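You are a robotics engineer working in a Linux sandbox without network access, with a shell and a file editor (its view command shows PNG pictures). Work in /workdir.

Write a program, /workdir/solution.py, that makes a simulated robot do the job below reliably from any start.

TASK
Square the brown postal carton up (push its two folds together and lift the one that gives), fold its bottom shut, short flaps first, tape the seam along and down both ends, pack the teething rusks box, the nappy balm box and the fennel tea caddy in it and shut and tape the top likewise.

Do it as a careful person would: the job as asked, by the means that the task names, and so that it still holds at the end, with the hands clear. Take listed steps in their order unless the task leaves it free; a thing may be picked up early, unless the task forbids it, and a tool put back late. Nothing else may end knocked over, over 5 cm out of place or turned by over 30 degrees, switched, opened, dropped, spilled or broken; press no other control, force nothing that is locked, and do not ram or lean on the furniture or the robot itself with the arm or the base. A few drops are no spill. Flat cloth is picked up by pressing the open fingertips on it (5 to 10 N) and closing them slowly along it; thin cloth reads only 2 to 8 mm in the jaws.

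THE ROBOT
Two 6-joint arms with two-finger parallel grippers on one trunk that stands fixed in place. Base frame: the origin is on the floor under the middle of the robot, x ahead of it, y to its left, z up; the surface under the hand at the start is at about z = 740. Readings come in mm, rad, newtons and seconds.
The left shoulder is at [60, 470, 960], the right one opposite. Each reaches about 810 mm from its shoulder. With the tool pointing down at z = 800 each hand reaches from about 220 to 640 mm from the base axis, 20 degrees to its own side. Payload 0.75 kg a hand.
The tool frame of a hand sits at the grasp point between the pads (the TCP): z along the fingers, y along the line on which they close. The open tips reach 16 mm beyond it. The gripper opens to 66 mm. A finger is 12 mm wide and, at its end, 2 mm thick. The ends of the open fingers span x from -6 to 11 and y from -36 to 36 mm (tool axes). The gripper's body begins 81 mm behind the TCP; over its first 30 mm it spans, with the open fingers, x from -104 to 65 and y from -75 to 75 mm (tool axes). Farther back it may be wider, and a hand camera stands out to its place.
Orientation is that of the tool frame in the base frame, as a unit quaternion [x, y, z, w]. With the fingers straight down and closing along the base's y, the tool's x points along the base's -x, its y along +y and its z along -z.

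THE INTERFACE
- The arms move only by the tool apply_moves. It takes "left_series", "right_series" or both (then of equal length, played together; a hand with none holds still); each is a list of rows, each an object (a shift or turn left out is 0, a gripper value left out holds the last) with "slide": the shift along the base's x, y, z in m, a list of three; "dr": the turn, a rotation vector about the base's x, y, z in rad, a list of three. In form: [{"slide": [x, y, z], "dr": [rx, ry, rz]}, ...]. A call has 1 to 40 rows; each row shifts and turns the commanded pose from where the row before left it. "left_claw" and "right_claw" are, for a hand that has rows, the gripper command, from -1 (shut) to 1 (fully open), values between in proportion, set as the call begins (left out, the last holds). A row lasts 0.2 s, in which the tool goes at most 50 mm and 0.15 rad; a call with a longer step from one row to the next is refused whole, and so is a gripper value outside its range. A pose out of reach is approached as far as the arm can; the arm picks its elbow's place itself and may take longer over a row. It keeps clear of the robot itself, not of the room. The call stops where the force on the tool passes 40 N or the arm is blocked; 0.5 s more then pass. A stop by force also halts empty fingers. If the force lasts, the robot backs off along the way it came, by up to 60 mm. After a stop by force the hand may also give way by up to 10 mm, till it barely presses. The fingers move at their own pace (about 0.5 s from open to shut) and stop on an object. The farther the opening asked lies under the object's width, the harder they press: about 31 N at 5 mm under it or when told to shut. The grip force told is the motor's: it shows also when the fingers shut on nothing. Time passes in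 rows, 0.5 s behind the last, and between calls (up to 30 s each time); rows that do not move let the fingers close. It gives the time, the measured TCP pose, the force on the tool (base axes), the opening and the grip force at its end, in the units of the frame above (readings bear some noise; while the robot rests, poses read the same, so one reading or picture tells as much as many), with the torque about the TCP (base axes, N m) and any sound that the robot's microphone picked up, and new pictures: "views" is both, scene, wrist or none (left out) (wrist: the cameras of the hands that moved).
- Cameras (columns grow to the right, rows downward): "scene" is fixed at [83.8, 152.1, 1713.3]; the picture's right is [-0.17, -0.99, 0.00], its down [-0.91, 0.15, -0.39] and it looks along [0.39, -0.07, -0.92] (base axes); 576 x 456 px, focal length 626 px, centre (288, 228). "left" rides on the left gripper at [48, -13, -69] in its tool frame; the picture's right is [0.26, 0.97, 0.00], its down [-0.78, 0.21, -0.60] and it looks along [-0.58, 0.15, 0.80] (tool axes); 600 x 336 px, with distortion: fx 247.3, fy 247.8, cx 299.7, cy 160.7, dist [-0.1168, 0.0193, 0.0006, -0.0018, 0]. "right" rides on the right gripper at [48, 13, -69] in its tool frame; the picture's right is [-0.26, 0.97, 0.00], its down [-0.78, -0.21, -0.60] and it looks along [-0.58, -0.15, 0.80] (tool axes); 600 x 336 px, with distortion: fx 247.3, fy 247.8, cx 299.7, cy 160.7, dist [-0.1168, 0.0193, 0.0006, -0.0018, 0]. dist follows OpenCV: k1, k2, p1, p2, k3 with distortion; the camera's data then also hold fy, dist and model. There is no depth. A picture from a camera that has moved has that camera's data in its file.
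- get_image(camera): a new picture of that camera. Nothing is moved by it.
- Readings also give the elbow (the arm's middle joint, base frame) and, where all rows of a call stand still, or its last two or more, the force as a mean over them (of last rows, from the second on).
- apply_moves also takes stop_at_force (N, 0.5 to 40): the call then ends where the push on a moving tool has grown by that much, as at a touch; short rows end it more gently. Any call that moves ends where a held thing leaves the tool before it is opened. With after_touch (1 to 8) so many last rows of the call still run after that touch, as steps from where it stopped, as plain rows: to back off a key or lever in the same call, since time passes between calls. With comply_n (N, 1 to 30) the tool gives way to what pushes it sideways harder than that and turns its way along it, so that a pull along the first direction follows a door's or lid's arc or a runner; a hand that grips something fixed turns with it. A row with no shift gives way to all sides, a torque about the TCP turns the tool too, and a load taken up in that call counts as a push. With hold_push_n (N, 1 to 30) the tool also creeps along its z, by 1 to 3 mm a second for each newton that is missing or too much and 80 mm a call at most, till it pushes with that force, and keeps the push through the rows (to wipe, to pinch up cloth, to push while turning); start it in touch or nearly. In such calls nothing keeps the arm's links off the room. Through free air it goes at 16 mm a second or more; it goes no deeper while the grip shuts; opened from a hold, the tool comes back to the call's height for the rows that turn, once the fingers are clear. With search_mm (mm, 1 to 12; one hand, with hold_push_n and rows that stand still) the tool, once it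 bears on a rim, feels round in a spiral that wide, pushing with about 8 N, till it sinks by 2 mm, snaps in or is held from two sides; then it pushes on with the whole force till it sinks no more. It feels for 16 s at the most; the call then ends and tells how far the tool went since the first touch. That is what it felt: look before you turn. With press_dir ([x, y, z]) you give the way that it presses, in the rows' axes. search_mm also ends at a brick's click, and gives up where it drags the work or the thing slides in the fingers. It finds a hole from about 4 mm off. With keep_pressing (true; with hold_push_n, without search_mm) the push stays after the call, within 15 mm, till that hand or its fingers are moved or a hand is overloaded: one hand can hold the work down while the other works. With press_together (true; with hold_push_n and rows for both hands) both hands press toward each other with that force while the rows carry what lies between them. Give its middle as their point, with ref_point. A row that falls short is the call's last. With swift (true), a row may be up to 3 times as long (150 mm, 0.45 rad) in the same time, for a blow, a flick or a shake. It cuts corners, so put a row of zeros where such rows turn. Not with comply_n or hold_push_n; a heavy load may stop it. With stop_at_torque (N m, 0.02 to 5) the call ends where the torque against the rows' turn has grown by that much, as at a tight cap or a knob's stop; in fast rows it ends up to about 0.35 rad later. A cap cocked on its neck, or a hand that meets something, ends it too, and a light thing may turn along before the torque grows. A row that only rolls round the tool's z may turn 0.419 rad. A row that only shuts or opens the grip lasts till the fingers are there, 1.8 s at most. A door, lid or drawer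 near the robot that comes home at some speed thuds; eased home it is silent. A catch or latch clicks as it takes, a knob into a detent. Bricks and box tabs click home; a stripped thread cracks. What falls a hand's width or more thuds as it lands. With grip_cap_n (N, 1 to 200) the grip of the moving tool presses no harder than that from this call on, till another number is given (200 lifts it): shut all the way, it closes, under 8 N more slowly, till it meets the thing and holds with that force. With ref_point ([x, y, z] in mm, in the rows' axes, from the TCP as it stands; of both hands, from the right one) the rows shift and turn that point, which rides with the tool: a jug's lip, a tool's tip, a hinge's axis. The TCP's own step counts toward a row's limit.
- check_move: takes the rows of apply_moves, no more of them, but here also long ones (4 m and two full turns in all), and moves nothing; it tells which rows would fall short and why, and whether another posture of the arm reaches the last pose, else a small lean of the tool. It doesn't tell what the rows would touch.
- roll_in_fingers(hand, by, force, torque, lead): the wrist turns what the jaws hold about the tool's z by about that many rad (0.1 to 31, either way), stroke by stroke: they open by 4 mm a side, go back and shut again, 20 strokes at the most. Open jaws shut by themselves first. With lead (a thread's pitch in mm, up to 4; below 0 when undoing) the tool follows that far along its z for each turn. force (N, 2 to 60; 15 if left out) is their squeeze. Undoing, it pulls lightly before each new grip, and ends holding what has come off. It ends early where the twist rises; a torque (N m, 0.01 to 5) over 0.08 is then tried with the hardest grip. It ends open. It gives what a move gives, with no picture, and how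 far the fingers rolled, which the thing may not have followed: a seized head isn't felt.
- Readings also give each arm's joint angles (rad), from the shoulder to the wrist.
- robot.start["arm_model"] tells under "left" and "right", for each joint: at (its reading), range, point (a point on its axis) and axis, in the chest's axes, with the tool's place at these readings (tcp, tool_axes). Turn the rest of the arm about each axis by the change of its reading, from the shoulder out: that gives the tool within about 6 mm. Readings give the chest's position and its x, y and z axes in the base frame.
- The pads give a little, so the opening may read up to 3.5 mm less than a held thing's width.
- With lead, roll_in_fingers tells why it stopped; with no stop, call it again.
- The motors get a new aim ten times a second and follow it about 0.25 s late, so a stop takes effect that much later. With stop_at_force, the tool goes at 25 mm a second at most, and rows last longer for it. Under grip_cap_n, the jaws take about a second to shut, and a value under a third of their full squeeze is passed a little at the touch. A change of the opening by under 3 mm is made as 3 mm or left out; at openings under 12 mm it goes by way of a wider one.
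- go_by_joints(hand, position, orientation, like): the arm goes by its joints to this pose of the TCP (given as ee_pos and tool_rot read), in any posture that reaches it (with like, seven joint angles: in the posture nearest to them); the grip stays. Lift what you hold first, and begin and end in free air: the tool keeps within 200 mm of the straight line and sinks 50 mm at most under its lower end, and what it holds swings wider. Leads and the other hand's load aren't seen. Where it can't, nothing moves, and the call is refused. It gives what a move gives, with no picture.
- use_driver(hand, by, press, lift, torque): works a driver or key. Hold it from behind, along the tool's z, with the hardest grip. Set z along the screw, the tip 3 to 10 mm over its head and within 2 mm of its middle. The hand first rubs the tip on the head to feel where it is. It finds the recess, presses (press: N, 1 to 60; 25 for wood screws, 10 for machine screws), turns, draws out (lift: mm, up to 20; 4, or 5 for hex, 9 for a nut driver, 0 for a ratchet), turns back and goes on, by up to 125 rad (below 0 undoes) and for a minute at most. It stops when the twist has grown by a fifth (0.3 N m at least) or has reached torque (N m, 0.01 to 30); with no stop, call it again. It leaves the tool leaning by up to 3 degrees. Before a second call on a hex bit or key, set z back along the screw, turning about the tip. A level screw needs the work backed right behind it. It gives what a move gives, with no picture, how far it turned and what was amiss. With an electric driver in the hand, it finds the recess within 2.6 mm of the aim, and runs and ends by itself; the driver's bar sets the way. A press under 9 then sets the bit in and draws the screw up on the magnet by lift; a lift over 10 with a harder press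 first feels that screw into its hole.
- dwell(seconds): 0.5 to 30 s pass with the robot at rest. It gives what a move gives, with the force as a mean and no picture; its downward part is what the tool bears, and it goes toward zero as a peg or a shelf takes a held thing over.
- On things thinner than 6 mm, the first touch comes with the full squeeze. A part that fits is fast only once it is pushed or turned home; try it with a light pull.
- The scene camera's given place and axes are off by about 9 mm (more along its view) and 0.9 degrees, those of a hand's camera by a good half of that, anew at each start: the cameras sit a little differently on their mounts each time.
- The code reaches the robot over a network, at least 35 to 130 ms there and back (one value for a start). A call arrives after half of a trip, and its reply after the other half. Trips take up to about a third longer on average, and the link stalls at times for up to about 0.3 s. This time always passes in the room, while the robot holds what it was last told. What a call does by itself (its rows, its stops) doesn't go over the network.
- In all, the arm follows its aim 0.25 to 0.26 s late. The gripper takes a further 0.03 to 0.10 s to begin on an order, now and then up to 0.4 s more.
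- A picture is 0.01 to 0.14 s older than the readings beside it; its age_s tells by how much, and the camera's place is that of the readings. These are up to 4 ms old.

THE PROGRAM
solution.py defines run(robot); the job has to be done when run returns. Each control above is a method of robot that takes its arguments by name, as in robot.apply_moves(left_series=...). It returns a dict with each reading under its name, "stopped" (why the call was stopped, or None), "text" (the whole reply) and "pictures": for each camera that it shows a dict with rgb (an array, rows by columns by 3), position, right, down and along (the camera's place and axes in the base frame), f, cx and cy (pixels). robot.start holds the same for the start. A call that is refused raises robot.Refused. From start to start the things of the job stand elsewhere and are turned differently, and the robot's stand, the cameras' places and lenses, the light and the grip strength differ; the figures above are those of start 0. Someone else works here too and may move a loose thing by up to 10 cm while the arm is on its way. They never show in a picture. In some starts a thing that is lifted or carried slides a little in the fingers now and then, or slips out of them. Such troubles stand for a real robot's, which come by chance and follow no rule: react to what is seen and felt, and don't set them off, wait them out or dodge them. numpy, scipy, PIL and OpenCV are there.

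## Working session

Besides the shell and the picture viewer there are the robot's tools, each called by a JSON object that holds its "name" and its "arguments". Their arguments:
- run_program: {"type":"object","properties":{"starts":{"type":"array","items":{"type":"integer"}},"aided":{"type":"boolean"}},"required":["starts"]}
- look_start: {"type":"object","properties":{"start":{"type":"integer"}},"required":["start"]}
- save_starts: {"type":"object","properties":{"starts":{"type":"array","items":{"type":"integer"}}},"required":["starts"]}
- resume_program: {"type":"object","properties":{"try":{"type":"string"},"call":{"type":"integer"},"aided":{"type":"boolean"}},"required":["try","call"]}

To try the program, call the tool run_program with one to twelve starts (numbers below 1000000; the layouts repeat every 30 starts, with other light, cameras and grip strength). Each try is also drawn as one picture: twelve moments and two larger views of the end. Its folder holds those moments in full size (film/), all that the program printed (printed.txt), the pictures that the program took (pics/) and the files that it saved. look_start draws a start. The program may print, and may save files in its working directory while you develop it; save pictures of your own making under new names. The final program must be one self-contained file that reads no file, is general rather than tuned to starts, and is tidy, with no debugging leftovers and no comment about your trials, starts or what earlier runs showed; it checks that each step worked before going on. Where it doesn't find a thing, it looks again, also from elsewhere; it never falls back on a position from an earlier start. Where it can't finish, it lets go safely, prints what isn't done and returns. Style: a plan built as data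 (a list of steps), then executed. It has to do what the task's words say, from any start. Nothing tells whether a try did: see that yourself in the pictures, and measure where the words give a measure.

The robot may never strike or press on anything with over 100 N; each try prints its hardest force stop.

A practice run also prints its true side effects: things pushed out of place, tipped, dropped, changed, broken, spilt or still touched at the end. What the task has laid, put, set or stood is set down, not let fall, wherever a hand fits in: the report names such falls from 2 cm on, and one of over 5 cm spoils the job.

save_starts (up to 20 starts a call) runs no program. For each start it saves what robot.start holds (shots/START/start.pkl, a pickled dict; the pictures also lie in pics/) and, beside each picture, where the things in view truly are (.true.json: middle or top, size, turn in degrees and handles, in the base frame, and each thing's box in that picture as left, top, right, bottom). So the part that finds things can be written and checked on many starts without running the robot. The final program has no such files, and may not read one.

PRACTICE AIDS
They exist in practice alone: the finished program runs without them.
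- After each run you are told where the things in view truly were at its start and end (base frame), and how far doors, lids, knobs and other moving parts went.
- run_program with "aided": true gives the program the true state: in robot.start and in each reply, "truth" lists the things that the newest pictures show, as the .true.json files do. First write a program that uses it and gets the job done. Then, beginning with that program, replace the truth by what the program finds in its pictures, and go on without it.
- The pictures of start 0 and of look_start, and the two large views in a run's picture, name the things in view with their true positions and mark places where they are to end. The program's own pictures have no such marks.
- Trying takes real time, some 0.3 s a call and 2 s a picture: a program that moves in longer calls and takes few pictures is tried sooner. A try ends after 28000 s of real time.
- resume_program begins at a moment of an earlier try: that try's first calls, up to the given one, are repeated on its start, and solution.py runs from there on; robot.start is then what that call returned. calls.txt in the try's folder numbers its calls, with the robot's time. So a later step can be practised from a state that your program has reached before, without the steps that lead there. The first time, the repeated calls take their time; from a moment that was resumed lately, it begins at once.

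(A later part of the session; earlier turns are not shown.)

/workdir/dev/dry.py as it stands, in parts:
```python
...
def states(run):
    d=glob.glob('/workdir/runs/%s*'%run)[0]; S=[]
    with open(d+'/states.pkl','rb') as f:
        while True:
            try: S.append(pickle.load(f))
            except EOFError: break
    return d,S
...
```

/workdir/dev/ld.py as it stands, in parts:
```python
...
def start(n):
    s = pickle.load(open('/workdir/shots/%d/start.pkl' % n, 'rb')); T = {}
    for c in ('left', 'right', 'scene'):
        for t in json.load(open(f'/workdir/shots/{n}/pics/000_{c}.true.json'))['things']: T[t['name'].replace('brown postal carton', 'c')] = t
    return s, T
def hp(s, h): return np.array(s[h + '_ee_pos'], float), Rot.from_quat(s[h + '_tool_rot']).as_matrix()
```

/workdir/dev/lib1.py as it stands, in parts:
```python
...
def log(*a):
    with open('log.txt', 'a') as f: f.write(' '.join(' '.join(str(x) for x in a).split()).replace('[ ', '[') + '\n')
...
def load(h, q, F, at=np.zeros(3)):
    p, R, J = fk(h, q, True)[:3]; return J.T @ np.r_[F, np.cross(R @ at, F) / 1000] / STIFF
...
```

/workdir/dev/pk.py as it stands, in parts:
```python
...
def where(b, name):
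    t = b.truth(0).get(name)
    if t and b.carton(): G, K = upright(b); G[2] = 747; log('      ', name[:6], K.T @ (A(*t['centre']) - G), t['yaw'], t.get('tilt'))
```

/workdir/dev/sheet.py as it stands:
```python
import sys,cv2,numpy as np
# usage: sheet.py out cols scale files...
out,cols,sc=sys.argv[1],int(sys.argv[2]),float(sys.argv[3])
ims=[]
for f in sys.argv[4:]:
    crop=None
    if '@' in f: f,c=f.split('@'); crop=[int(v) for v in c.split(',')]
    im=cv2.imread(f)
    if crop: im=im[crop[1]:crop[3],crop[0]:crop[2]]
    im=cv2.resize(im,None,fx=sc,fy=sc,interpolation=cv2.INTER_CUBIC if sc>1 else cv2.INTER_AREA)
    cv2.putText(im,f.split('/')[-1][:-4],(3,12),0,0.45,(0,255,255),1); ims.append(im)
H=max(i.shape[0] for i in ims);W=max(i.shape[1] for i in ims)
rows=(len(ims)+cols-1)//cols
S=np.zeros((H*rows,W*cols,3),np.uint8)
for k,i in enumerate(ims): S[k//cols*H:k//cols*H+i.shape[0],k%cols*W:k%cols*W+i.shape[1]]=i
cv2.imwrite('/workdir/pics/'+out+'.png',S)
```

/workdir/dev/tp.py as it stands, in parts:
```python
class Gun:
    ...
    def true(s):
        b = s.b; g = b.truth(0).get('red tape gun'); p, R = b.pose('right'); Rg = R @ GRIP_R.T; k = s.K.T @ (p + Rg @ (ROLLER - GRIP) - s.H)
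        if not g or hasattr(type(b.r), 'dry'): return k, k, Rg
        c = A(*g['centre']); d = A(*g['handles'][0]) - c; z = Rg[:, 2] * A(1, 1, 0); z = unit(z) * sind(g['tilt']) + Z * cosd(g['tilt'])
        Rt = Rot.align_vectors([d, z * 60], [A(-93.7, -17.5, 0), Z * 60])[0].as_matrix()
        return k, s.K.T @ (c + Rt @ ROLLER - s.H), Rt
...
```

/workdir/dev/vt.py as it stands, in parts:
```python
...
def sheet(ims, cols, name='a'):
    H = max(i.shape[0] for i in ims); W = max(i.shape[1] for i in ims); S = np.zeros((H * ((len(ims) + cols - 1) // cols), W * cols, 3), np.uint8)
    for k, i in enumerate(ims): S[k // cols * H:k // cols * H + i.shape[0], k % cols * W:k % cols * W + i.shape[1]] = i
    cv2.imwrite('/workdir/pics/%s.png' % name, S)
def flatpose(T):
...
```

View /workdir/pics/a.png

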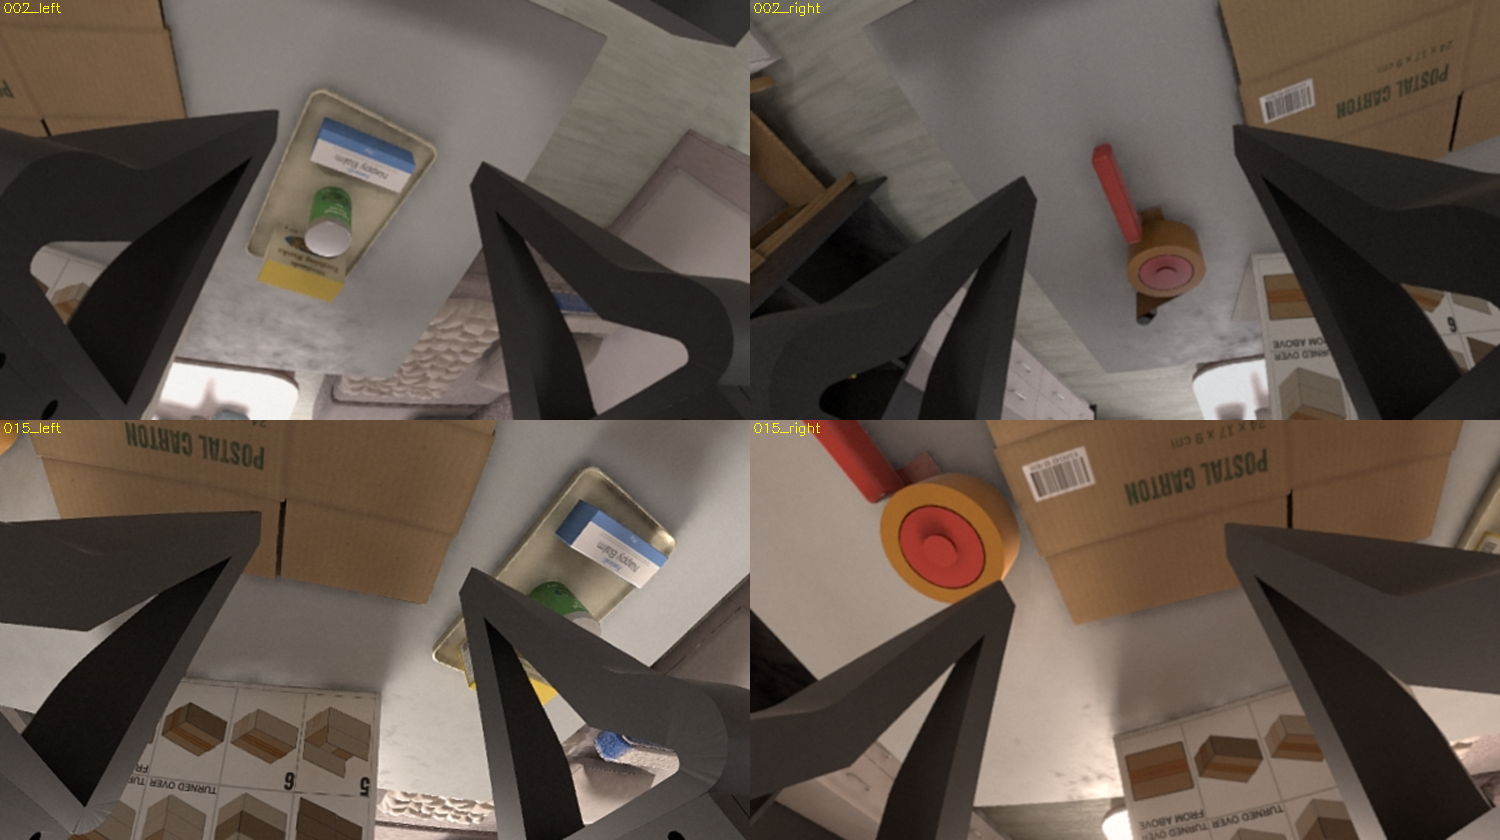

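```bash
cd /workdir; python3 dev/sheet.py a 3 1.7 runs/076_start43/pics/002_right.png@150,0,450,260 runs/076_start43/pics/003_right.png@150,0,450,260 runs/076_start43/pics/005_right.png@150,0,450,260 runs/076_start49/pics/002_right.png@150,0,450,260 runs/076_start49/pics/003_right.png@150,0,450,260 runs/076_start49/pics/005_right.png@150,0,450,260; python3 - <<'E'
import json
print([t for t in json.load(open('/workdir/shots/13/pics/000_scene.true.json'))['things'] if 'carton' not in t['name']])
E
```

```text
[{'name': 'teething rusks box', 'centre': [510.0, 250.0, 779.0], 'size': [105.0, 46.0, 70.0], 'yaw': -99.0, 'tilt': 0, 'foot_top_z': [744.0, 814.0], 'box': [143, 118, 202, 162]}, {'name': 'nappy balm box', 'centre': [337.0, 277.0, 761.0], 'size': [110.0, 40.0, 34.0], 'yaw': -95.0, 'tilt': 0, 'foot_top_z': [744.0, 778.0], 'box': [116, 201, 174, 233]}, {'name': 'fennel tea caddy', 'centre': [424.0, 264.0, 780.0], 'size': [53.0, 53.0, 72.0], 'yaw': -99.0, 'tilt': 0, 'foot_top_z': [744.0, 816.0], 'box': [141, 160, 174, 193]}, {'name': 'cream goods tray', 'centre': [426.0, 263.0, 747.0], 'size': [160.0, 270.0, 14.0], 'yaw': -99.0, 'tilt': 0, 'foot_top_z': [740.0, 754.0], 'box': [107, 115, 216, 248]}, {'name': 'red tape gun', 'centre': [358.0, -369.0, 769.0], 'size': [307.0, 125.0, 58.0], 'yaw': 15.0, 'tilt': 0, 'foot_top_z': [740.0, 798.0], 'handles': [[271.0, -410.0, 769.0]], 'box': [410, 184, 469, 304]}]
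```

View /workdir/pics/a.png

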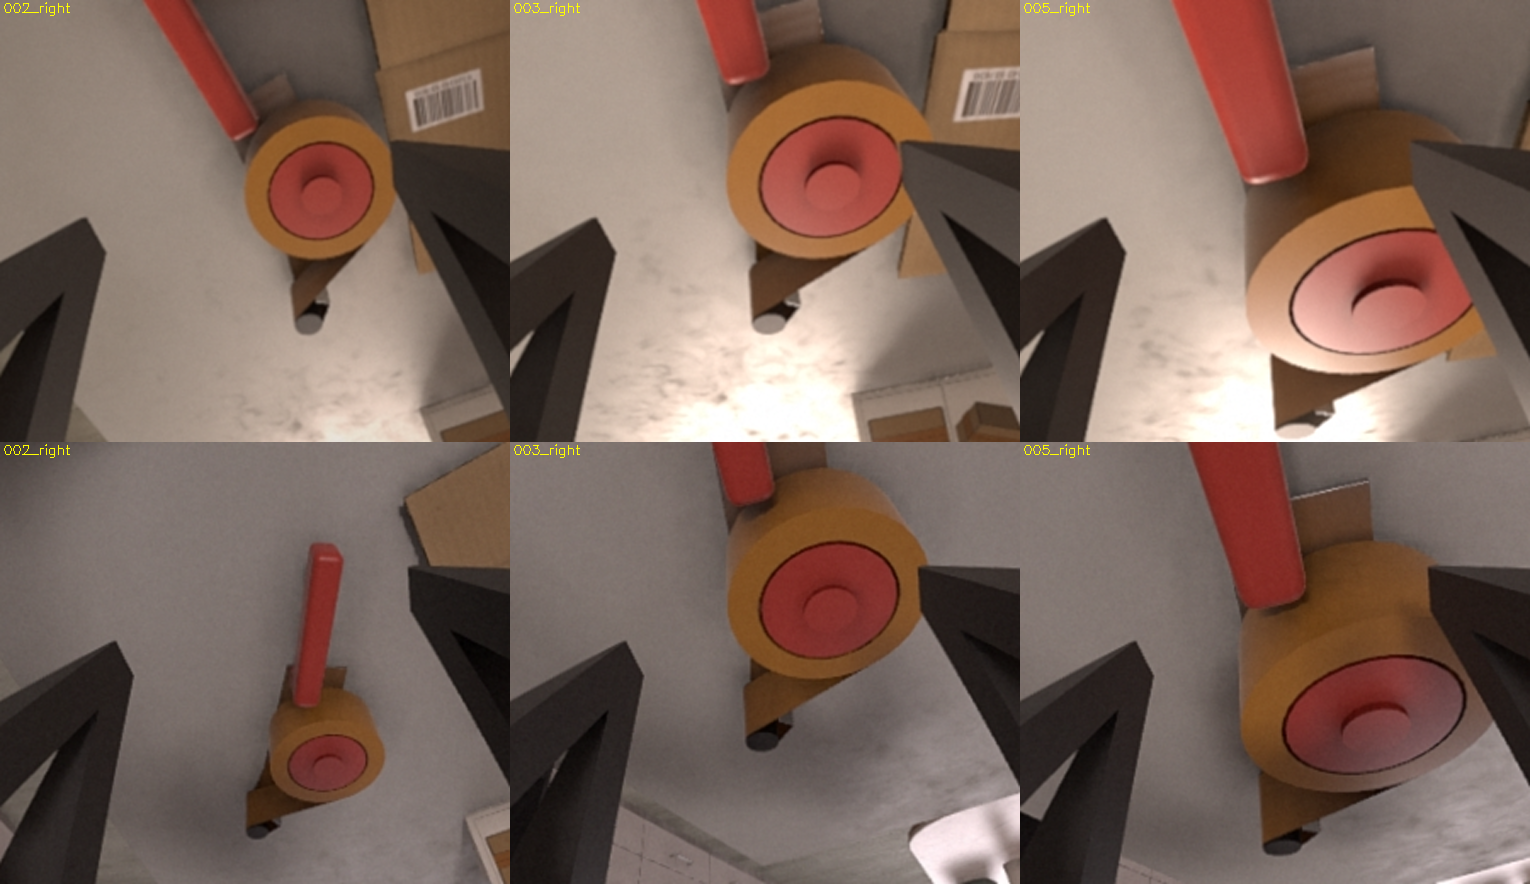

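```bash
mkdir -p /workdir/dev/f; cd /workdir/dev/f; cat > a_base.py <<'E'
"""Square up a postal carton, fold and tape its bottom, pack the three goods, and fold and tape its top.

Lengths are in mm, forces in N, and angles in degrees unless they belong to joints or rotation vectors.
The job is the list PLAN at the end of the file; every step looks, acts and checks what it did.
"""
from collections import namedtuple

import cv2
import numpy as np
from scipy.spatial.transform import Rotation

TABLE = 740.0
X, Y, Z = np.eye(3)
DOWN = np.diag([-1.0, 1.0, -1.0])
HANDS = {"left": 1, "right": -1}


class Trouble(Exception):
    """A step didn't come out as it should."""


# ---------------------------------------------------------------- geometry

def vec(*values):
    return np.array(values, float)


def unit(v):
    return np.asarray(v, float) / np.linalg.norm(v)


def sind(angle):
    return np.sin(np.radians(angle))


def cosd(angle):
    return np.cos(np.radians(angle))


def wrap(angle, period=360):
    return (angle + period / 2) % period - period / 2


def ramp(value, low, high):
    return np.clip((value - low) / (high - low), 0, 1)


def from_rotvec(v):
    return cv2.Rodrigues(np.asarray(v, float))[0]


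def to_rotvec(R):
    return Rotation.from_matrix(R).as_rotvec()


def rot(axis, angle):
    return from_rotvec(unit(axis) * np.radians(angle))


def slerp(R0, R1, t):
    return from_rotvec(to_rotvec(R1 @ R0.T) * t) @ R0


def axes_zy(z, y):
    """The axes whose z is given and whose y is nearest to the given one."""
    x = unit(np.cross(y, z))
    return np.column_stack([x, np.cross(unit(z), x), unit(z)])


def axes_zx(z, x):
    """The axes whose z is given and whose x is nearest to the given one."""
    return axes_zy(z, np.cross(z, x))


def heading(direction):
    return np.degrees(np.arctan2(direction[1], direction[0]))


def at_height(point, z):
    return vec(point[0], point[1], z)


E
cat > c_see.py <<'E'
# ---------------------------------------------------------------- fitting models to pictures

# Log colour ratios (red to green, green to blue) against the table's, and how far off that hue a pixel may be.
TINTS = {
    "kraft": ((0.17, 0.245), 0.35),
    "red": ((0.95, 0.10), 0.25),
    "orange": ((0.42, 0.62), 0.25),
    "yellow": ((0.12, 0.75), 0.25),
    "green": ((-0.35, 0.45), 0.40),
    "blue": ((-0.40, -0.35), 0.40),
}


class Solid:
    """A convex body between a polygon at height z0 and a like one at z1. Its colour is a name or "" for any."""

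    def __init__(self, polygon, z0, z1, colour, top=None):
        count = len(polygon)
        low = np.c_[polygon, np.full(count, z0)]
        high = np.c_[polygon if top is None else top, np.full(count, z1)]
        self.colour = colour
        self.corners = np.r_[low, high].astype(float)
        self.middle = self.corners.mean(0)
        sides = np.cross(np.roll(low, -1, 0) - low, high - low)
        sides = sides / np.linalg.norm(sides, axis=1)[:, None] * np.sign(((low - self.middle) * sides).sum(1))[:, None]
        self.normals = np.r_[sides, [-Z, Z]]
        self.offsets = np.r_[(low * sides).sum(1), -z0, z1]
        i = np.arange(count)
        j = (i + 1) % count
        # An edge is given by its two corners and its two faces.
        self.edges = np.r_[np.c_[i, j, i, 0 * i + count], np.c_[i + count, j + count, i, 0 * i + count + 1],
                           np.c_[j, j + count, i, j]]
        bent = (self.normals[self.edges[:, 2]] * self.normals[self.edges[:, 3]]).sum(1) < 0.5
        self.creased = bent & (np.ptp(self.corners, axis=0).min() > 8) & (colour != "dark")


Part = namedtuple("Part", "origin axes solid")


def rectangle(x, y):
    return [(x[0], y[0]), (x[1], y[0]), (x[1], y[1]), (x[0], y[1])]


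def block(x, y, z, colour=""):
    return Solid(rectangle(x, y), *z, colour)


def drum(x, y, radius, z, colour=""):
    return Solid([(x + radius * cosd(a), y + radius * sind(a)) for a in range(0, 360, 12)], *z, colour)


def place(solids, origin, axes):
    return [Part(origin, axes, solid) for solid in solids]


def cast(parts, eye, rays):
    """For each ray from the eye: the distance to the first part, that part's index (-1: none) and its normal there."""
    reach = np.full(len(rays), np.inf)
    which = np.full(len(rays), -1)
    normal = np.zeros((len(rays), 3))
    for k, (origin, axes, solid) in enumerate(parts):
        normals = solid.normals @ axes.T
        slope = rays @ normals.T
        t = (solid.offsets - normals @ (eye - origin)) / np.where(np.abs(slope) < 1e-9, 1e-9, slope)
        enter = np.where(slope < 0, t, -np.inf)
        first = enter.max(1)
        hit = (first < np.where(slope >= 0, t, np.inf).min(1)) & (first > 0) & (first < reach)
        reach[hit], which[hit], normal[hit] = first[hit], k, normals[enter.argmax(1)[hit]]
    return reach, which, normal


class View:
    """An undistorted picture with its camera. A camera's error is a turn about `pivot` and a shift: six numbers."""

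    def __init__(self, picture, white=None):
        self.K = vec([picture["f"], 0, picture["cx"]], [0, picture.get("fy", picture["f"]), picture["cy"]], [0, 0, 1])
        self.rgb = np.ascontiguousarray(picture["rgb"])
        if picture.get("dist") is not None:
            self.rgb = cv2.undistort(self.rgb, self.K, vec(*picture["dist"]))
        self.size = vec(*self.rgb.shape[1::-1])
        self.eye = self.pivot = vec(*picture["position"])
        self.axes = Rotation.from_matrix(np.c_[picture["right"], picture["down"], picture["along"]]).as_matrix()
        self.blind = []
        self.maps = {}
        logs = np.log(cv2.GaussianBlur(self.rgb.astype(np.float32), (0, 0), 0.7) + 6)
        self.light, self.warm, self.sunny = logs.mean(2), logs[..., 0] - logs[..., 1], logs[..., 1] - logs[..., 2]
        self.white = self.table_tint() if white is None else white
        self.warm -= self.white[0]
        self.sunny -= self.white[1]

    def table_tint(self):
        """The commonest tint among the brighter parts of the table top."""
        pixels = self.project(vec(*[(x, y, TABLE) for x in range(220, 640, 8) for y in range(-560, 500, 8)]))
        pixels = pixels[self.inside(pixels)]
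        light = self.read(self.light, pixels)
        tints = np.c_[self.read(self.warm, pixels), self.read(self.sunny, pixels)][light >= np.median(light)]
        seed = tints[np.argsort(tints.sum(1))[len(tints) // 5]]
        for _ in range(4):
            seed = np.median(tints[np.linalg.norm(tints - seed, axis=1) < 0.08], axis=0)
        return seed

    def camera(self, error=None):
        if error is None:
            return self.eye, self.axes
        turn = from_rotvec(np.radians(error[:3]))
        return self.pivot + turn @ (self.eye - self.pivot) + error[3:], turn @ self.axes

    def project(self, points, error=None):
        eye, axes = self.camera(error)
        seen = (points - eye) @ axes @ self.K.T
        return seen[..., :2] / np.maximum(seen[..., 2:], 1e-3)

    def rays(self, pixels, error=None):
        rays = np.c_[pixels, np.ones(len(pixels))] @ np.linalg.inv(self.K).T @ self.camera(error)[1].T
        return rays / np.linalg.norm(rays, axis=1)[:, None]

    def inside(self, pixels):
        return ((pixels > 3) & (pixels < self.size - 4)).all(-1)

    @staticmethod
    def read(image, pixels):
        grid = pixels.astype(np.float32).reshape(-1, pixels.shape[-2], 2)
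        values = cv2.remap(image, grid[..., 0], grid[..., 1], cv2.INTER_LINEAR, borderMode=cv2.BORDER_REPLICATE)
        return values.reshape(pixels.shape[:-1])

    def likeness(self, colour):
        """How much each pixel looks like that colour, from 0 to 1."""
        if colour == "dark":
            return -1.5 * self.light
        if colour not in self.maps:
            (a, b), wide = TINTS[colour]
            along = (self.warm * a + self.sunny * b) / (a * a + b * b)
            aside = np.abs(self.warm * b - self.sunny * a) / (a * a + b * b)
            like = ramp(along, 0, 1) * ramp(aside, 2 * wide, wide) * (ramp(along, 2.8, 2) if colour == "kraft" else 1)
            self.maps[colour] = like.astype(np.float32)
        return self.maps[colour]


def in_room(parts, index, points):
    origins, axes = np.array([p.origin for p in parts]), np.array([p.axes for p in parts])
    return origins[index] + np.einsum("nij,nj->ni", axes[index], points)


def outline(view, parts, error, spacing):
    """Points on the visible edges: their part, their place on it, their outward normal in the picture, and the
    colour that ends there ("" where only the shading changes)."""
    eye = view.camera(error)[0]
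    rows = []
    for k, (origin, axes, solid) in enumerate(parts):
        own_eye = axes.T @ (eye - origin)
        facing = solid.normals @ own_eye > solid.offsets
        one, other = facing[solid.edges[:, 2]], facing[solid.edges[:, 3]]
        shown = (one != other) | (one & other & solid.creased)
        for (i, j, _, _), rim in zip(solid.edges[shown], (one != other)[shown]):
            a, b = solid.corners[i], solid.corners[j]
            sight = own_eye - (a + b) / 2
            length = np.linalg.norm(np.cross(b - a, sight)) / (sight @ sight) * view.K[0, 0]
            count = int(min(60, length / spacing + 0.6))
            rows += [(k, a + (b - a) * (t + 0.5) / count, unit(b - a), rim) for t in range(count)]
    if not rows:
        return np.zeros(0, int), np.zeros((0, 3)), np.zeros((0, 2)), np.zeros(0, str)
    index, local, tangent, rim = map(np.array, zip(*rows))
    points = in_room(parts, index, local)
    pixels = view.project(points, error)
    along = view.project(in_room(parts, index, local + tangent), error) - pixels
    normal = np.c_[along[:, 1], -along[:, 0]] / (np.linalg.norm(along, axis=1)[:, None] + 1e-9)
    inward = np.array([p.solid.middle for p in parts])[index] - local
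    inner = view.project(in_room(parts, index, local + 0.02 * inward), error)
    normal *= np.where(((inner - pixels) * normal).sum(1) > 0, -1, 1)[:, None]

    everything = parts + view.blind
    depth = np.linalg.norm(points - eye, axis=1)
    visible = view.inside(pixels) & (cast(everything, eye, (points - eye) / depth[:, None])[0] > depth - 1)
    beside = np.clip(5 * view.K[0, 0] / depth, 2, 5)[:, None] * normal
    behind, which, far_normal = cast(everything, eye, view.rays(pixels + beside, error))
    near_normal = cast(parts, eye, view.rays(pixels - beside, error))[2]
    colours = np.array([p.solid.colour for p in everything] + ["none"])
    differs = colours[which] != colours[index]
    shaded = (np.abs(behind - depth) > 25) | ((far_normal * near_normal).sum(1) < 0.8)
    keep = visible & (which < len(parts)) & (differs | shaded)
    return index[keep], local[keep], normal[keep], np.where(rim & differs, colours[index], "")[keep]


def steps_near(view, pixels, normal, colours, reach):
    """The four clearest steps in the picture along each normal: how many pixels away, and how clear (0 to 1)."""
    offsets = np.arange(-reach - 2, reach + 2.1, 0.5)
    tangent = np.c_[-normal[:, 1], normal[:, 0]]

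    def fall(image, k):
        line = pixels[k, None] + offsets[:, None] * normal[k, None]
        profile = sum(view.read(image, line + aside * tangent[k, None]) for aside in (-2, 0, 2)) / 3
        return profile[:, :-4] - profile[:, 4:]

    steep = np.zeros((len(pixels), len(offsets) - 4))
    for colour in set(colours):
        k = colours == colour
        if colour:
            steep[k] = fall(view.likeness(colour), k) / 0.25
        else:
            steep[k] = np.sqrt(sum(fall(image, k) ** 2 for image in (view.light, view.warm, view.sunny))) / 0.09
    before, here, after = steep[:, :-2], steep[:, 1:-1], steep[:, 2:]
    peaks = np.where((here > before) & (here >= after) & (here > 0.2), here, 0)
    best = np.argsort(-peaks, 1)[:, :4]
    before, here, after, peaks = (np.take_along_axis(v, best, 1) for v in (before, here, after, peaks))
    between = 0.25 * np.clip((before - after) / np.minimum(before - 2 * here + after, -1e-6), -1, 1)
    return offsets[3:-3][best] + between, peaks ** 2 / (1 + peaks ** 2)


Fit = namedtuple("Fit", "x spread found score")


def fit(views, model, guess, sigma, reach=20, tries=60):
    """Moves a model's parameters, known to within sigma, until its edges lie on those in the pictures.

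    model(x) gives each view's parts and camera error. The result has the parameters, their spread, the share of the
    outline that was found in each view, and a score to compare fits by."""
    guess, sigma = vec(*guess), vec(*sigma)
    free = np.flatnonzero(sigma)
    x = guess.copy()
    random = np.random.default_rng(0)
    for reach, tries, spacing in ((reach, tries, 8), (max(6, reach / 3), 8, 5), (4, 1, 5)):
        nudged = [model(x + 0.05 * sigma * (np.arange(len(x)) == i)) for i in free]
        rows = []
        for k, (view, (parts, error)) in enumerate(zip(views, model(x))):
            index, local, normal, colours = outline(view, parts, error, spacing)
            if len(index):
                pixels = view.project(in_room(parts, index, local), error)
                moved = [view.project(in_room(m[k][0], index, local), m[k][1]) - pixels for m in nudged]
                rows.append(((np.array(moved) * normal).sum(2).T / 0.05, *steps_near(view, pixels, normal, colours, reach),
                             (colours != "") | (colours == "").all(), np.full(len(index), k)))
        if not rows:
            return Fit(x, sigma, np.zeros(len(views)), 0.0)
        slopes, steps, clear, rim, source = map(np.concatenate, zip(*rows))
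        weight = np.where(rim, 1, 0.5) / 6
        products = (slopes[:, :, None] * slopes[:, None]).reshape(len(slopes), -1)
        strayed = (x - guess)[free] / sigma[free]
        moves = random.normal(size=(tries, len(free)))
        moves *= np.minimum(1, 0.6 * reach / np.sqrt(((moves @ slopes.T) ** 2).mean(1) + 1e-9))[:, None]
        moves[0] = 0
        for width in np.geomspace(max(1.5, reach / 4), 1.2, 12):
            miss = steps - (moves @ slopes.T)[..., None]
            pull = clear * np.exp(-0.5 * (miss / width) ** 2)
            support = pull.sum(2)
            pull *= (weight / (support + 0.2) / width ** 2)[..., None]
            curvature = (pull.sum(2) @ products).reshape(tries, len(free), -1) + np.eye(len(free))
            moves += np.linalg.solve(curvature, ((pull * miss).sum(2) @ slopes - strayed - moves)[..., None])[..., 0]
        scores = np.log1p(support / 0.2) @ weight - 0.5 * ((strayed + moves) ** 2).sum(1)
        best = np.argmax(scores)
        x[free] += moves[best] * sigma[free]
    spread = np.zeros(len(x))
    spread[free] = np.sqrt(np.diag(np.linalg.inv(curvature[best]))) * sigma[free]
    found = [((support[best] > 0.15) & rim)[source == k].sum() / max(1, rim[source == k].sum()) for k in range(len(views))]
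    return Fit(x, spread, vec(*found), scores[best])


E
cat > ../ft.py <<'E'
# offline helpers for the final code
import pickle, json, glob, sys, os, time
for f in os.environ.get('F', 'a_base c_see').split(): exec(compile(open('/workdir/dev/f/%s.py' % f).read(), f, 'exec'))
np.set_printoptions(precision=1, suppress=True, linewidth=200)
def start(n):
    s = pickle.load(open('/workdir/shots/%d/start.pkl' % n, 'rb')); T = {}
    for c in ('left', 'right', 'scene'):
        for t in json.load(open(f'/workdir/shots/{n}/pics/000_{c}.true.json'))['things']: T[t['name'].replace('brown postal carton', 'c')] = t
    return s, T
def hp(s, h): return np.array(s[h + '_ee_pos'], float), Rotation.from_quat(s[h + '_tool_rot']).as_matrix()
def draw(view, parts, err=None, sc=2, crop=None, text=''):
    im = cv2.resize(view.rgb[..., ::-1], None, fx=sc, fy=sc, interpolation=cv2.INTER_CUBIC); K, L, n, col = outline(view, parts, err, 3)
    px = (view.project(in_room(parts, K, L), err) + .5) * sc - .5
    for p, e in zip(px, col): cv2.circle(im, tuple(np.round(p * 16).astype(int).tolist()), 10, (0, 255, 0) if e else (255, 255, 0), -1, cv2.LINE_AA, 4)
    if crop:
        c = np.clip((px.max(0) + px.min(0)) / 2 if len(px) else 0 * view.size, vec(*crop) / 2, vec(*im.shape[1::-1]) - vec(*crop) / 2).astype(int); im = im[c[1] - crop[1] // 2:c[1] + crop[1] // 2, c[0] - crop[0] // 2:c[0] + crop[0] // 2].copy()
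    cv2.putText(im, str(text), (3, 12), 0, .45, (0, 255, 255), 1); return im
def sheet(ims, cols, name='a'):
    H = max(i.shape[0] for i in ims); W = max(i.shape[1] for i in ims); S = np.zeros((H * ((len(ims) + cols - 1) // cols), W * cols, 3), np.uint8)
    for k, i in enumerate(ims): S[k // cols * H:k // cols * H + i.shape[0], k % cols * W:k % cols * W + i.shape[1]] = i
    cv2.imwrite('/workdir/pics/%s.png' % name, S)
def states(d):
    S = []
    with open(d + '/states.pkl', 'rb') as f:
        while True:
            try: S.append(pickle.load(f))
            except EOFError: return S
def pic(path):
    j = json.load(open(path[:-4] + '.json')); j['rgb'] = cv2.imread(path)[..., ::-1]; return j
E
cd ..; cat ../runs/076_start43/pics/003_left.json; echo; cat ../runs/076_start43/calls.txt | tr '\n' '|'; python3 - <<'E'
exec(open('/workdir/dev/ft.py').read())
s,T=start(3); print({k:v for k,v in s['pictures']['left'].items() if k!='rgb'})
for n in (0,3,7):
    s,T=start(n)
    for h in HANDS:
        p,R=hp(s,h); P=s['pictures'][h]; print(R.T@(vec(*P['position'])-p), (R.T@vec(*P['along']))*100, P['f'],P['cx'],P['cy'])
E
```

```text
{"position": [507.9, 318.2, 993.5], "right": [0.9937, 0.0972, -0.0557], "down": [0.106, -0.6547, 0.7484], "along": [0.0363, -0.7496, -0.6609], "f": 247.3, "cx": 299.7, "cy": 160.7, "fy": 247.8, "dist": [-0.1168, 0.0193, 0.0006, -0.0018, 0], "model": "radial", "age_s": 0.104}
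1 4.0 s apply_moves|2 6.0 s apply_moves|3 10.3 s apply_moves|4 12.0 s apply_moves|5 14.0 s apply_moves|6 16.4 s apply_moves|7 18.0 s apply_moves|8 19.5 s apply_moves|9 21.3 s apply_moves|10 22.9 s apply_moves|11 24.3 s apply_moves|12 28.5 s apply_moves|13 30.4 s apply_moves|{'position': array([ 354.7,  378.6, 1161.4]), 'right': array([-0.3,  1. ,  0. ]), 'down': array([0.8, 0.2, 0.6]), 'along': array([ 0.6,  0.2, -0.8]), 'f': 247.3, 'cx': 299.7, 'cy': 160.7, 'fy': 247.8, 'dist': array([-0.1,  0. ,  0. , -0. ,  0. ]), 'model': 'radial', 'age_s': 0.019}
[ 47.  -12.7 -68.9] [-57.8  15.4  80.2] 247.3 299.7 160.7
[ 47.8  12.6 -69.1] [-57.7 -15.2  80.2] 247.3 299.7 160.7
[ 48.5 -12.4 -68.9] [-57.7  15.   80.3] 247.3 299.7 160.7
[ 47.6  12.7 -68.9] [-57.6 -15.4  80.2] 247.3 299.7 160.7
[ 47.4 -13.  -68.8] [-57.5  15.2  80.4] 247.3 299.7 160.7
[ 47.8  12.7 -69. ] [-57.5 -15.2  80.3] 247.3 299.7 160.7
```

```bash
cd /workdir/dev; cat > t_fing.py <<'E'
exec(open('/workdir/dev/ft.py').read())
def fingers(s, w=66):
    out = []
    for sg in (1, -1):
        r = lambda x0, x1, y0, y1: rectangle((x0, x1), (sg * (w / 2 + y0), sg * (w / 2 + y1)))
        out.append(Solid(r(s[0], s[1], 0, s[2]), 16, -19, 'dark', top=r(s[3], s[4], 0, s[5])))
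    return place(out, np.zeros(3), np.eye(3))
def rest(w=66): return place([block((-40, 40), (sg * (w / 2 - 4), sg * (w / 2 + 45)), (-60, -14)) for sg in (1, -1)], np.zeros(3), np.eye(3))
def toolview(P, p, R):
    v = View(P, np.zeros(2)); v.eye = v.pivot = R.T @ (v.eye - p); v.axes = R.T @ v.axes; v.blind = rest(); return v
V = []
for n in range(20):
    s, T = start(n)
    for h in HANDS: V.append(toolview(s['pictures'][h], *hp(s, h)))
S = vec(-6, 6, 2, -18, 18, 15)
for it in range(3):
    t = time.time(); F = [fit([v], lambda x: [(fingers(x[6:]), x[:6])], [0] * 6 + list(S), [.3] * 3 + [3] * 3 + [.7, .7, .5, 2, 2, 2], 25) for v in V]
    Xs = np.array([f.x for f in F]); ok = np.array([f.found[0] for f in F]) > .7; S = Xs[ok, 6:].mean(0); print(ok.sum(), Xs[ok].mean(0), Xs[ok].std(0), time.time() - t)
F = [fit([v], lambda x: [(fingers(S), x)], [0] * 6, [.3] * 3 + [3] * 3, 25) for v in V]
Xs = np.array([f.x for f in F]); print(Xs[::2].mean(0), Xs[1::2].mean(0), Xs.std(0), F[0].spread, [round(f.found[0], 2) for f in F])
sheet([draw(v, fingers(S), f.x, 2, (760, 400)) for v, f in list(zip(V, F))[:4]], 2)
E
python3 t_fing.py
```

```text
0 [nan nan nan nan nan nan nan nan nan nan nan nan] [nan nan nan nan nan nan nan nan nan nan nan nan] 1.017745018005371
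0 [nan nan nan nan nan nan nan nan nan nan nan nan] [nan nan nan nan nan nan nan nan nan nan nan nan] 0.37119197845458984
0 [nan nan nan nan nan nan nan nan nan nan nan nan] [nan nan nan nan nan nan nan nan nan nan nan nan] 0.365311861038208
[0. 0. 0. 0. 0. 0.] [0. 0. 0. 0. 0. 0.] [0. 0. 0. 0. 0. 0.] [0.3 0.3 0.3 3.  3.  3. ] [np.float64(0.0), np.float64(0.0), np.float64(0.0), np.float64(0.0), np.float64(0.0), np.float64(0.0), np.float64(0.0), np.float64(0.0), np.float64(0.0), np.float64(0.0), np.float64(0.0), np.float64(0.0), np.float64(0.0), np.float64(0.0), np.float64(0.0), np.float64(0.0), np.float64(0.0), np.float64(0.0), np.float64(0.0), np.float64(0.0), np.float64(0.0), np.float64(0.0), np.float64(0.0), np.float64(0.0), np.float64(0.0), np.float64(0.0), np.float64(0.0), np.float64(0.0), np.float64(0.0), np.float64(0.0), np.float64(0.0), np.float64(0.0), np.float64(0.0), np.float64(0.0), np.float64(0.0), np.float64(0.0), np.float64(0.0), np.float64(0.0), np.float64(0.0), np.float64(0.0)]/workdir/dev/t_fing.py:18: RuntimeWarning: Mean of empty slice.
  Xs = np.array([f.x for f in F]); ok = np.array([f.found[0] for f in F]) > .7; S = Xs[ok, 6:].mean(0); print(ok.sum(), Xs[ok].mean(0), Xs[ok].std(0), time.time() - t)
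numpy/_core/_methods.py:136: RuntimeWarning: invalid value encountered in divide
  ret = um.true_divide(
numpy/_core/_methods.py:222: RuntimeWarning: Degrees of freedom <= 0 for slice
  ret = _var(a, axis=axis, dtype=dtype, out=out, ddof=ddof,
numpy/_core/_methods.py:180: RuntimeWarning: invalid value encountered in divide
  arrmean = um.true_divide(arrmean, div, out=arrmean,
numpy/_core/_methods.py:211: RuntimeWarning: invalid value encountered in divide
  ret = um.true_divide(
```

View /workdir/pics/a.png

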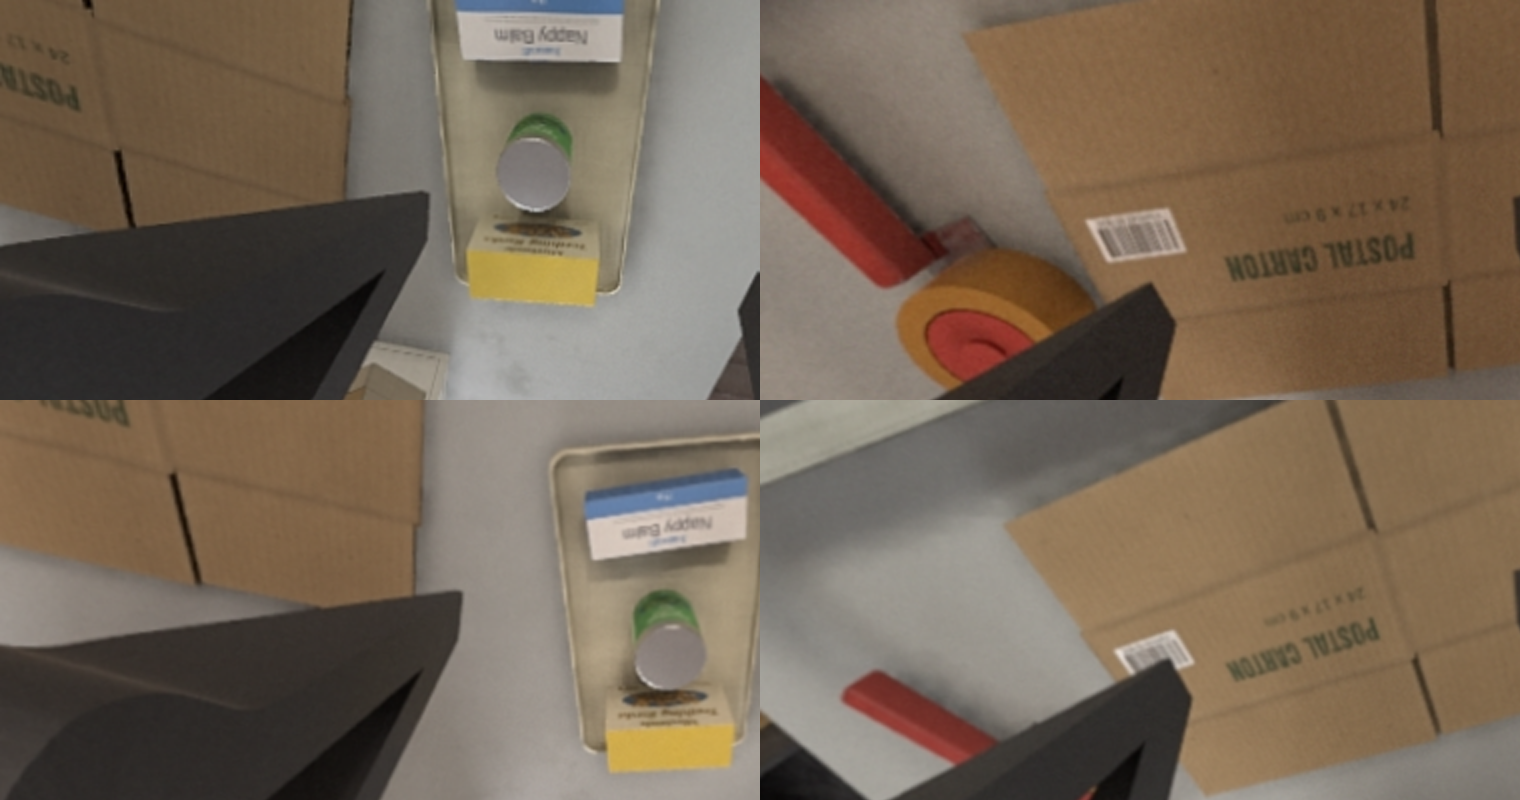

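```bash
cd /workdir/dev; python3 - <<'E'
s=open('t_fing.py').read()
s=s.replace("place([block((-40, 40), (sg * (w / 2 - 4), sg * (w / 2 + 45)), (-60, -14)) for sg in (1, -1)]","place([Solid(rectangle((-21, 21), (sg * (w / 2 - 2), sg * (w / 2 + 18))), -16, -52, 'hand', rectangle((-33, 33), (sg * (w / 2 - 2), sg * (w / 2 + 45)))) for sg in (1, -1)]")
s=s.replace("[round(f.found[0], 2) for f in F]","np.array([f.found[0] for f in F]) * 100").replace("2, (760, 400))","1.25)")
open('t_fing.py','w').write(s)
E
python3 t_fing.py
```

```text
0 [nan nan nan nan nan nan nan nan nan nan nan nan] [nan nan nan nan nan nan nan nan nan nan nan nan] 1.340869665145874
0 [nan nan nan nan nan nan nan nan nan nan nan nan] [nan nan nan nan nan nan nan nan nan nan nan nan] 0.37015247344970703
0 [nan nan nan nan nan nan nan nan nan nan nan nan] [nan nan nan nan nan nan nan nan nan nan nan nan] 0.35697364807128906
[0. 0. 0. 0. 0. 0.] [0. 0. 0. 0. 0. 0.] [0. 0. 0. 0. 0. 0.] [0.3 0.3 0.3 3.  3.  3. ] [0. 0. 0. 0. 0. 0. 0. 0. 0. 0. 0. 0. 0. 0. 0. 0. 0. 0. 0. 0. 0. 0. 0. 0. 0. 0. 0. 0. 0. 0. 0. 0. 0. 0. 0. 0. 0. 0. 0. 0.]/workdir/dev/t_fing.py:18: RuntimeWarning: Mean of empty slice.
  Xs = np.array([f.x for f in F]); ok = np.array([f.found[0] for f in F]) > .7; S = Xs[ok, 6:].mean(0); print(ok.sum(), Xs[ok].mean(0), Xs[ok].std(0), time.time() - t)
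numpy/_core/_methods.py:136: RuntimeWarning: invalid value encountered in divide
  ret = um.true_divide(
numpy/_core/_methods.py:222: RuntimeWarning: Degrees of freedom <= 0 for slice
  ret = _var(a, axis=axis, dtype=dtype, out=out, ddof=ddof,
numpy/_core/_methods.py:180: RuntimeWarning: invalid value encountered in divide
  arrmean = um.true_divide(arrmean, div, out=arrmean,
numpy/_core/_methods.py:211: RuntimeWarning: invalid value encountered in divide
  ret = um.true_divide(
```

View /workdir/pics/a.png

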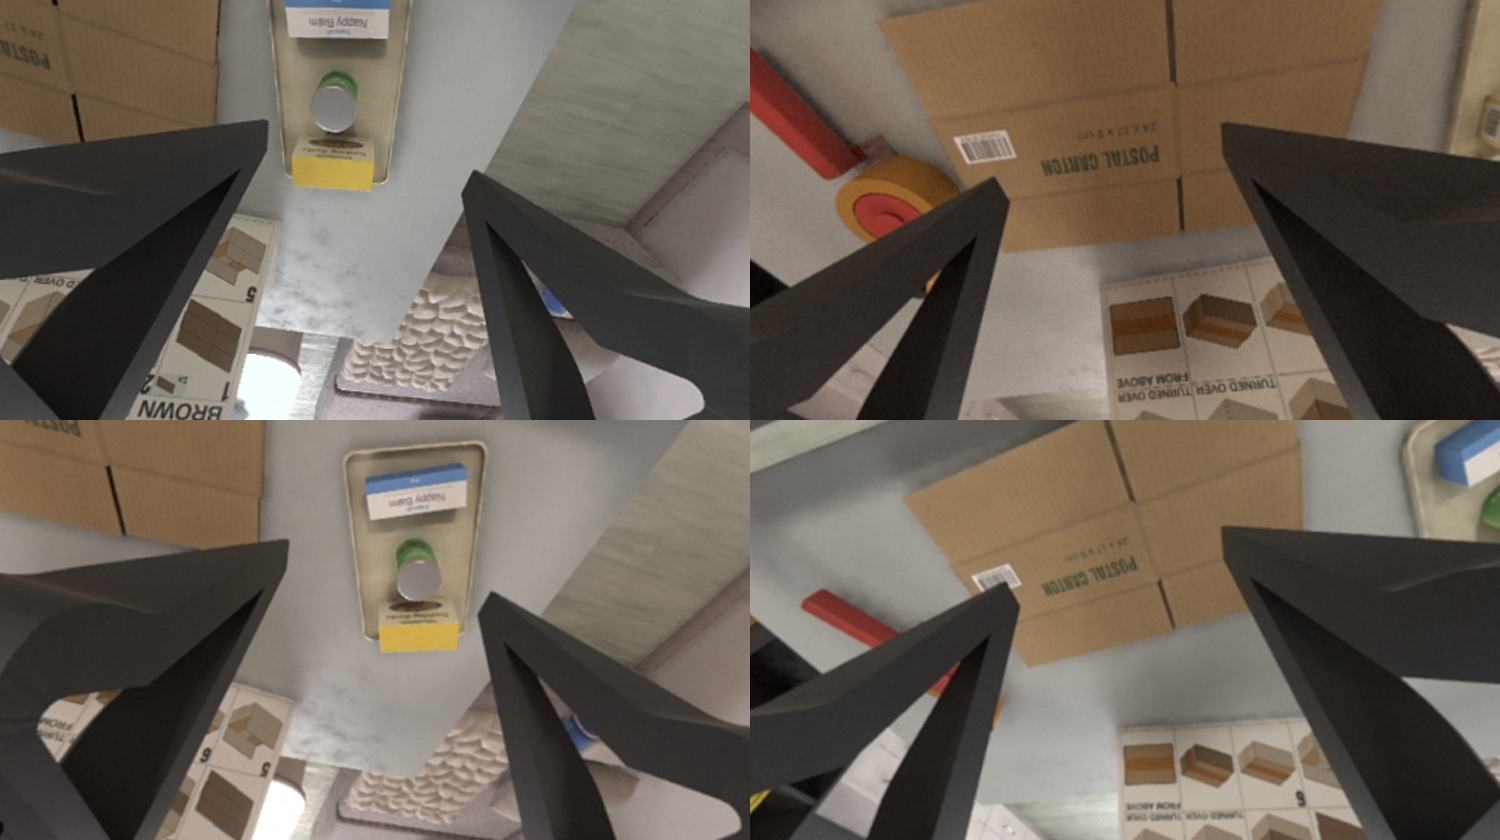

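```bash
cd /workdir/dev; sed -n '1,/^S = vec/p' t_fing.py > /tmp/t.py; cat >> /tmp/t.py <<'E'
F = [fit([v], lambda x: [(fingers(x[6:]), x[:6])], [0] * 6 + list(S), [.3] * 3 + [3] * 3 + [.7, .7, .5, 2, 2, 2], 25) for v in V[:2]]
for f in F: print(f)
sheet([draw(v, fingers(S), None, 1.25) for v in V[:2]] + [draw(v, fingers(f.x[6:]), f.x[:6], 1.25) for v, f in zip(V, F)], 2)
E
python3 /tmp/t.py
```

```text
Fit(x=array([  0. ,   0. ,  -0. ,   1.6,  -1.4,   0.4,  -6. ,   6. ,   2. , -18. ,  18. ,  15. ]), spread=array([0.3, 0.3, 0.2, 0.5, 0.6, 0.7, 0.7, 0.7, 0.5, 2. , 2. , 2. ]), found=array([0.3]), score=np.float64(7.630639699324146))
Fit(x=array([ -0. ,   0. ,  -0.1,   0.6,   0.6,   0.7,  -6. ,   6. ,   2. , -18. ,  18. ,  15. ]), spread=array([0.3, 0.3, 0.2, 0.7, 0.6, 1.1, 0.7, 0.7, 0.5, 2. , 2. , 2. ]), found=array([0.2]), score=np.float64(5.703665154492791))
```

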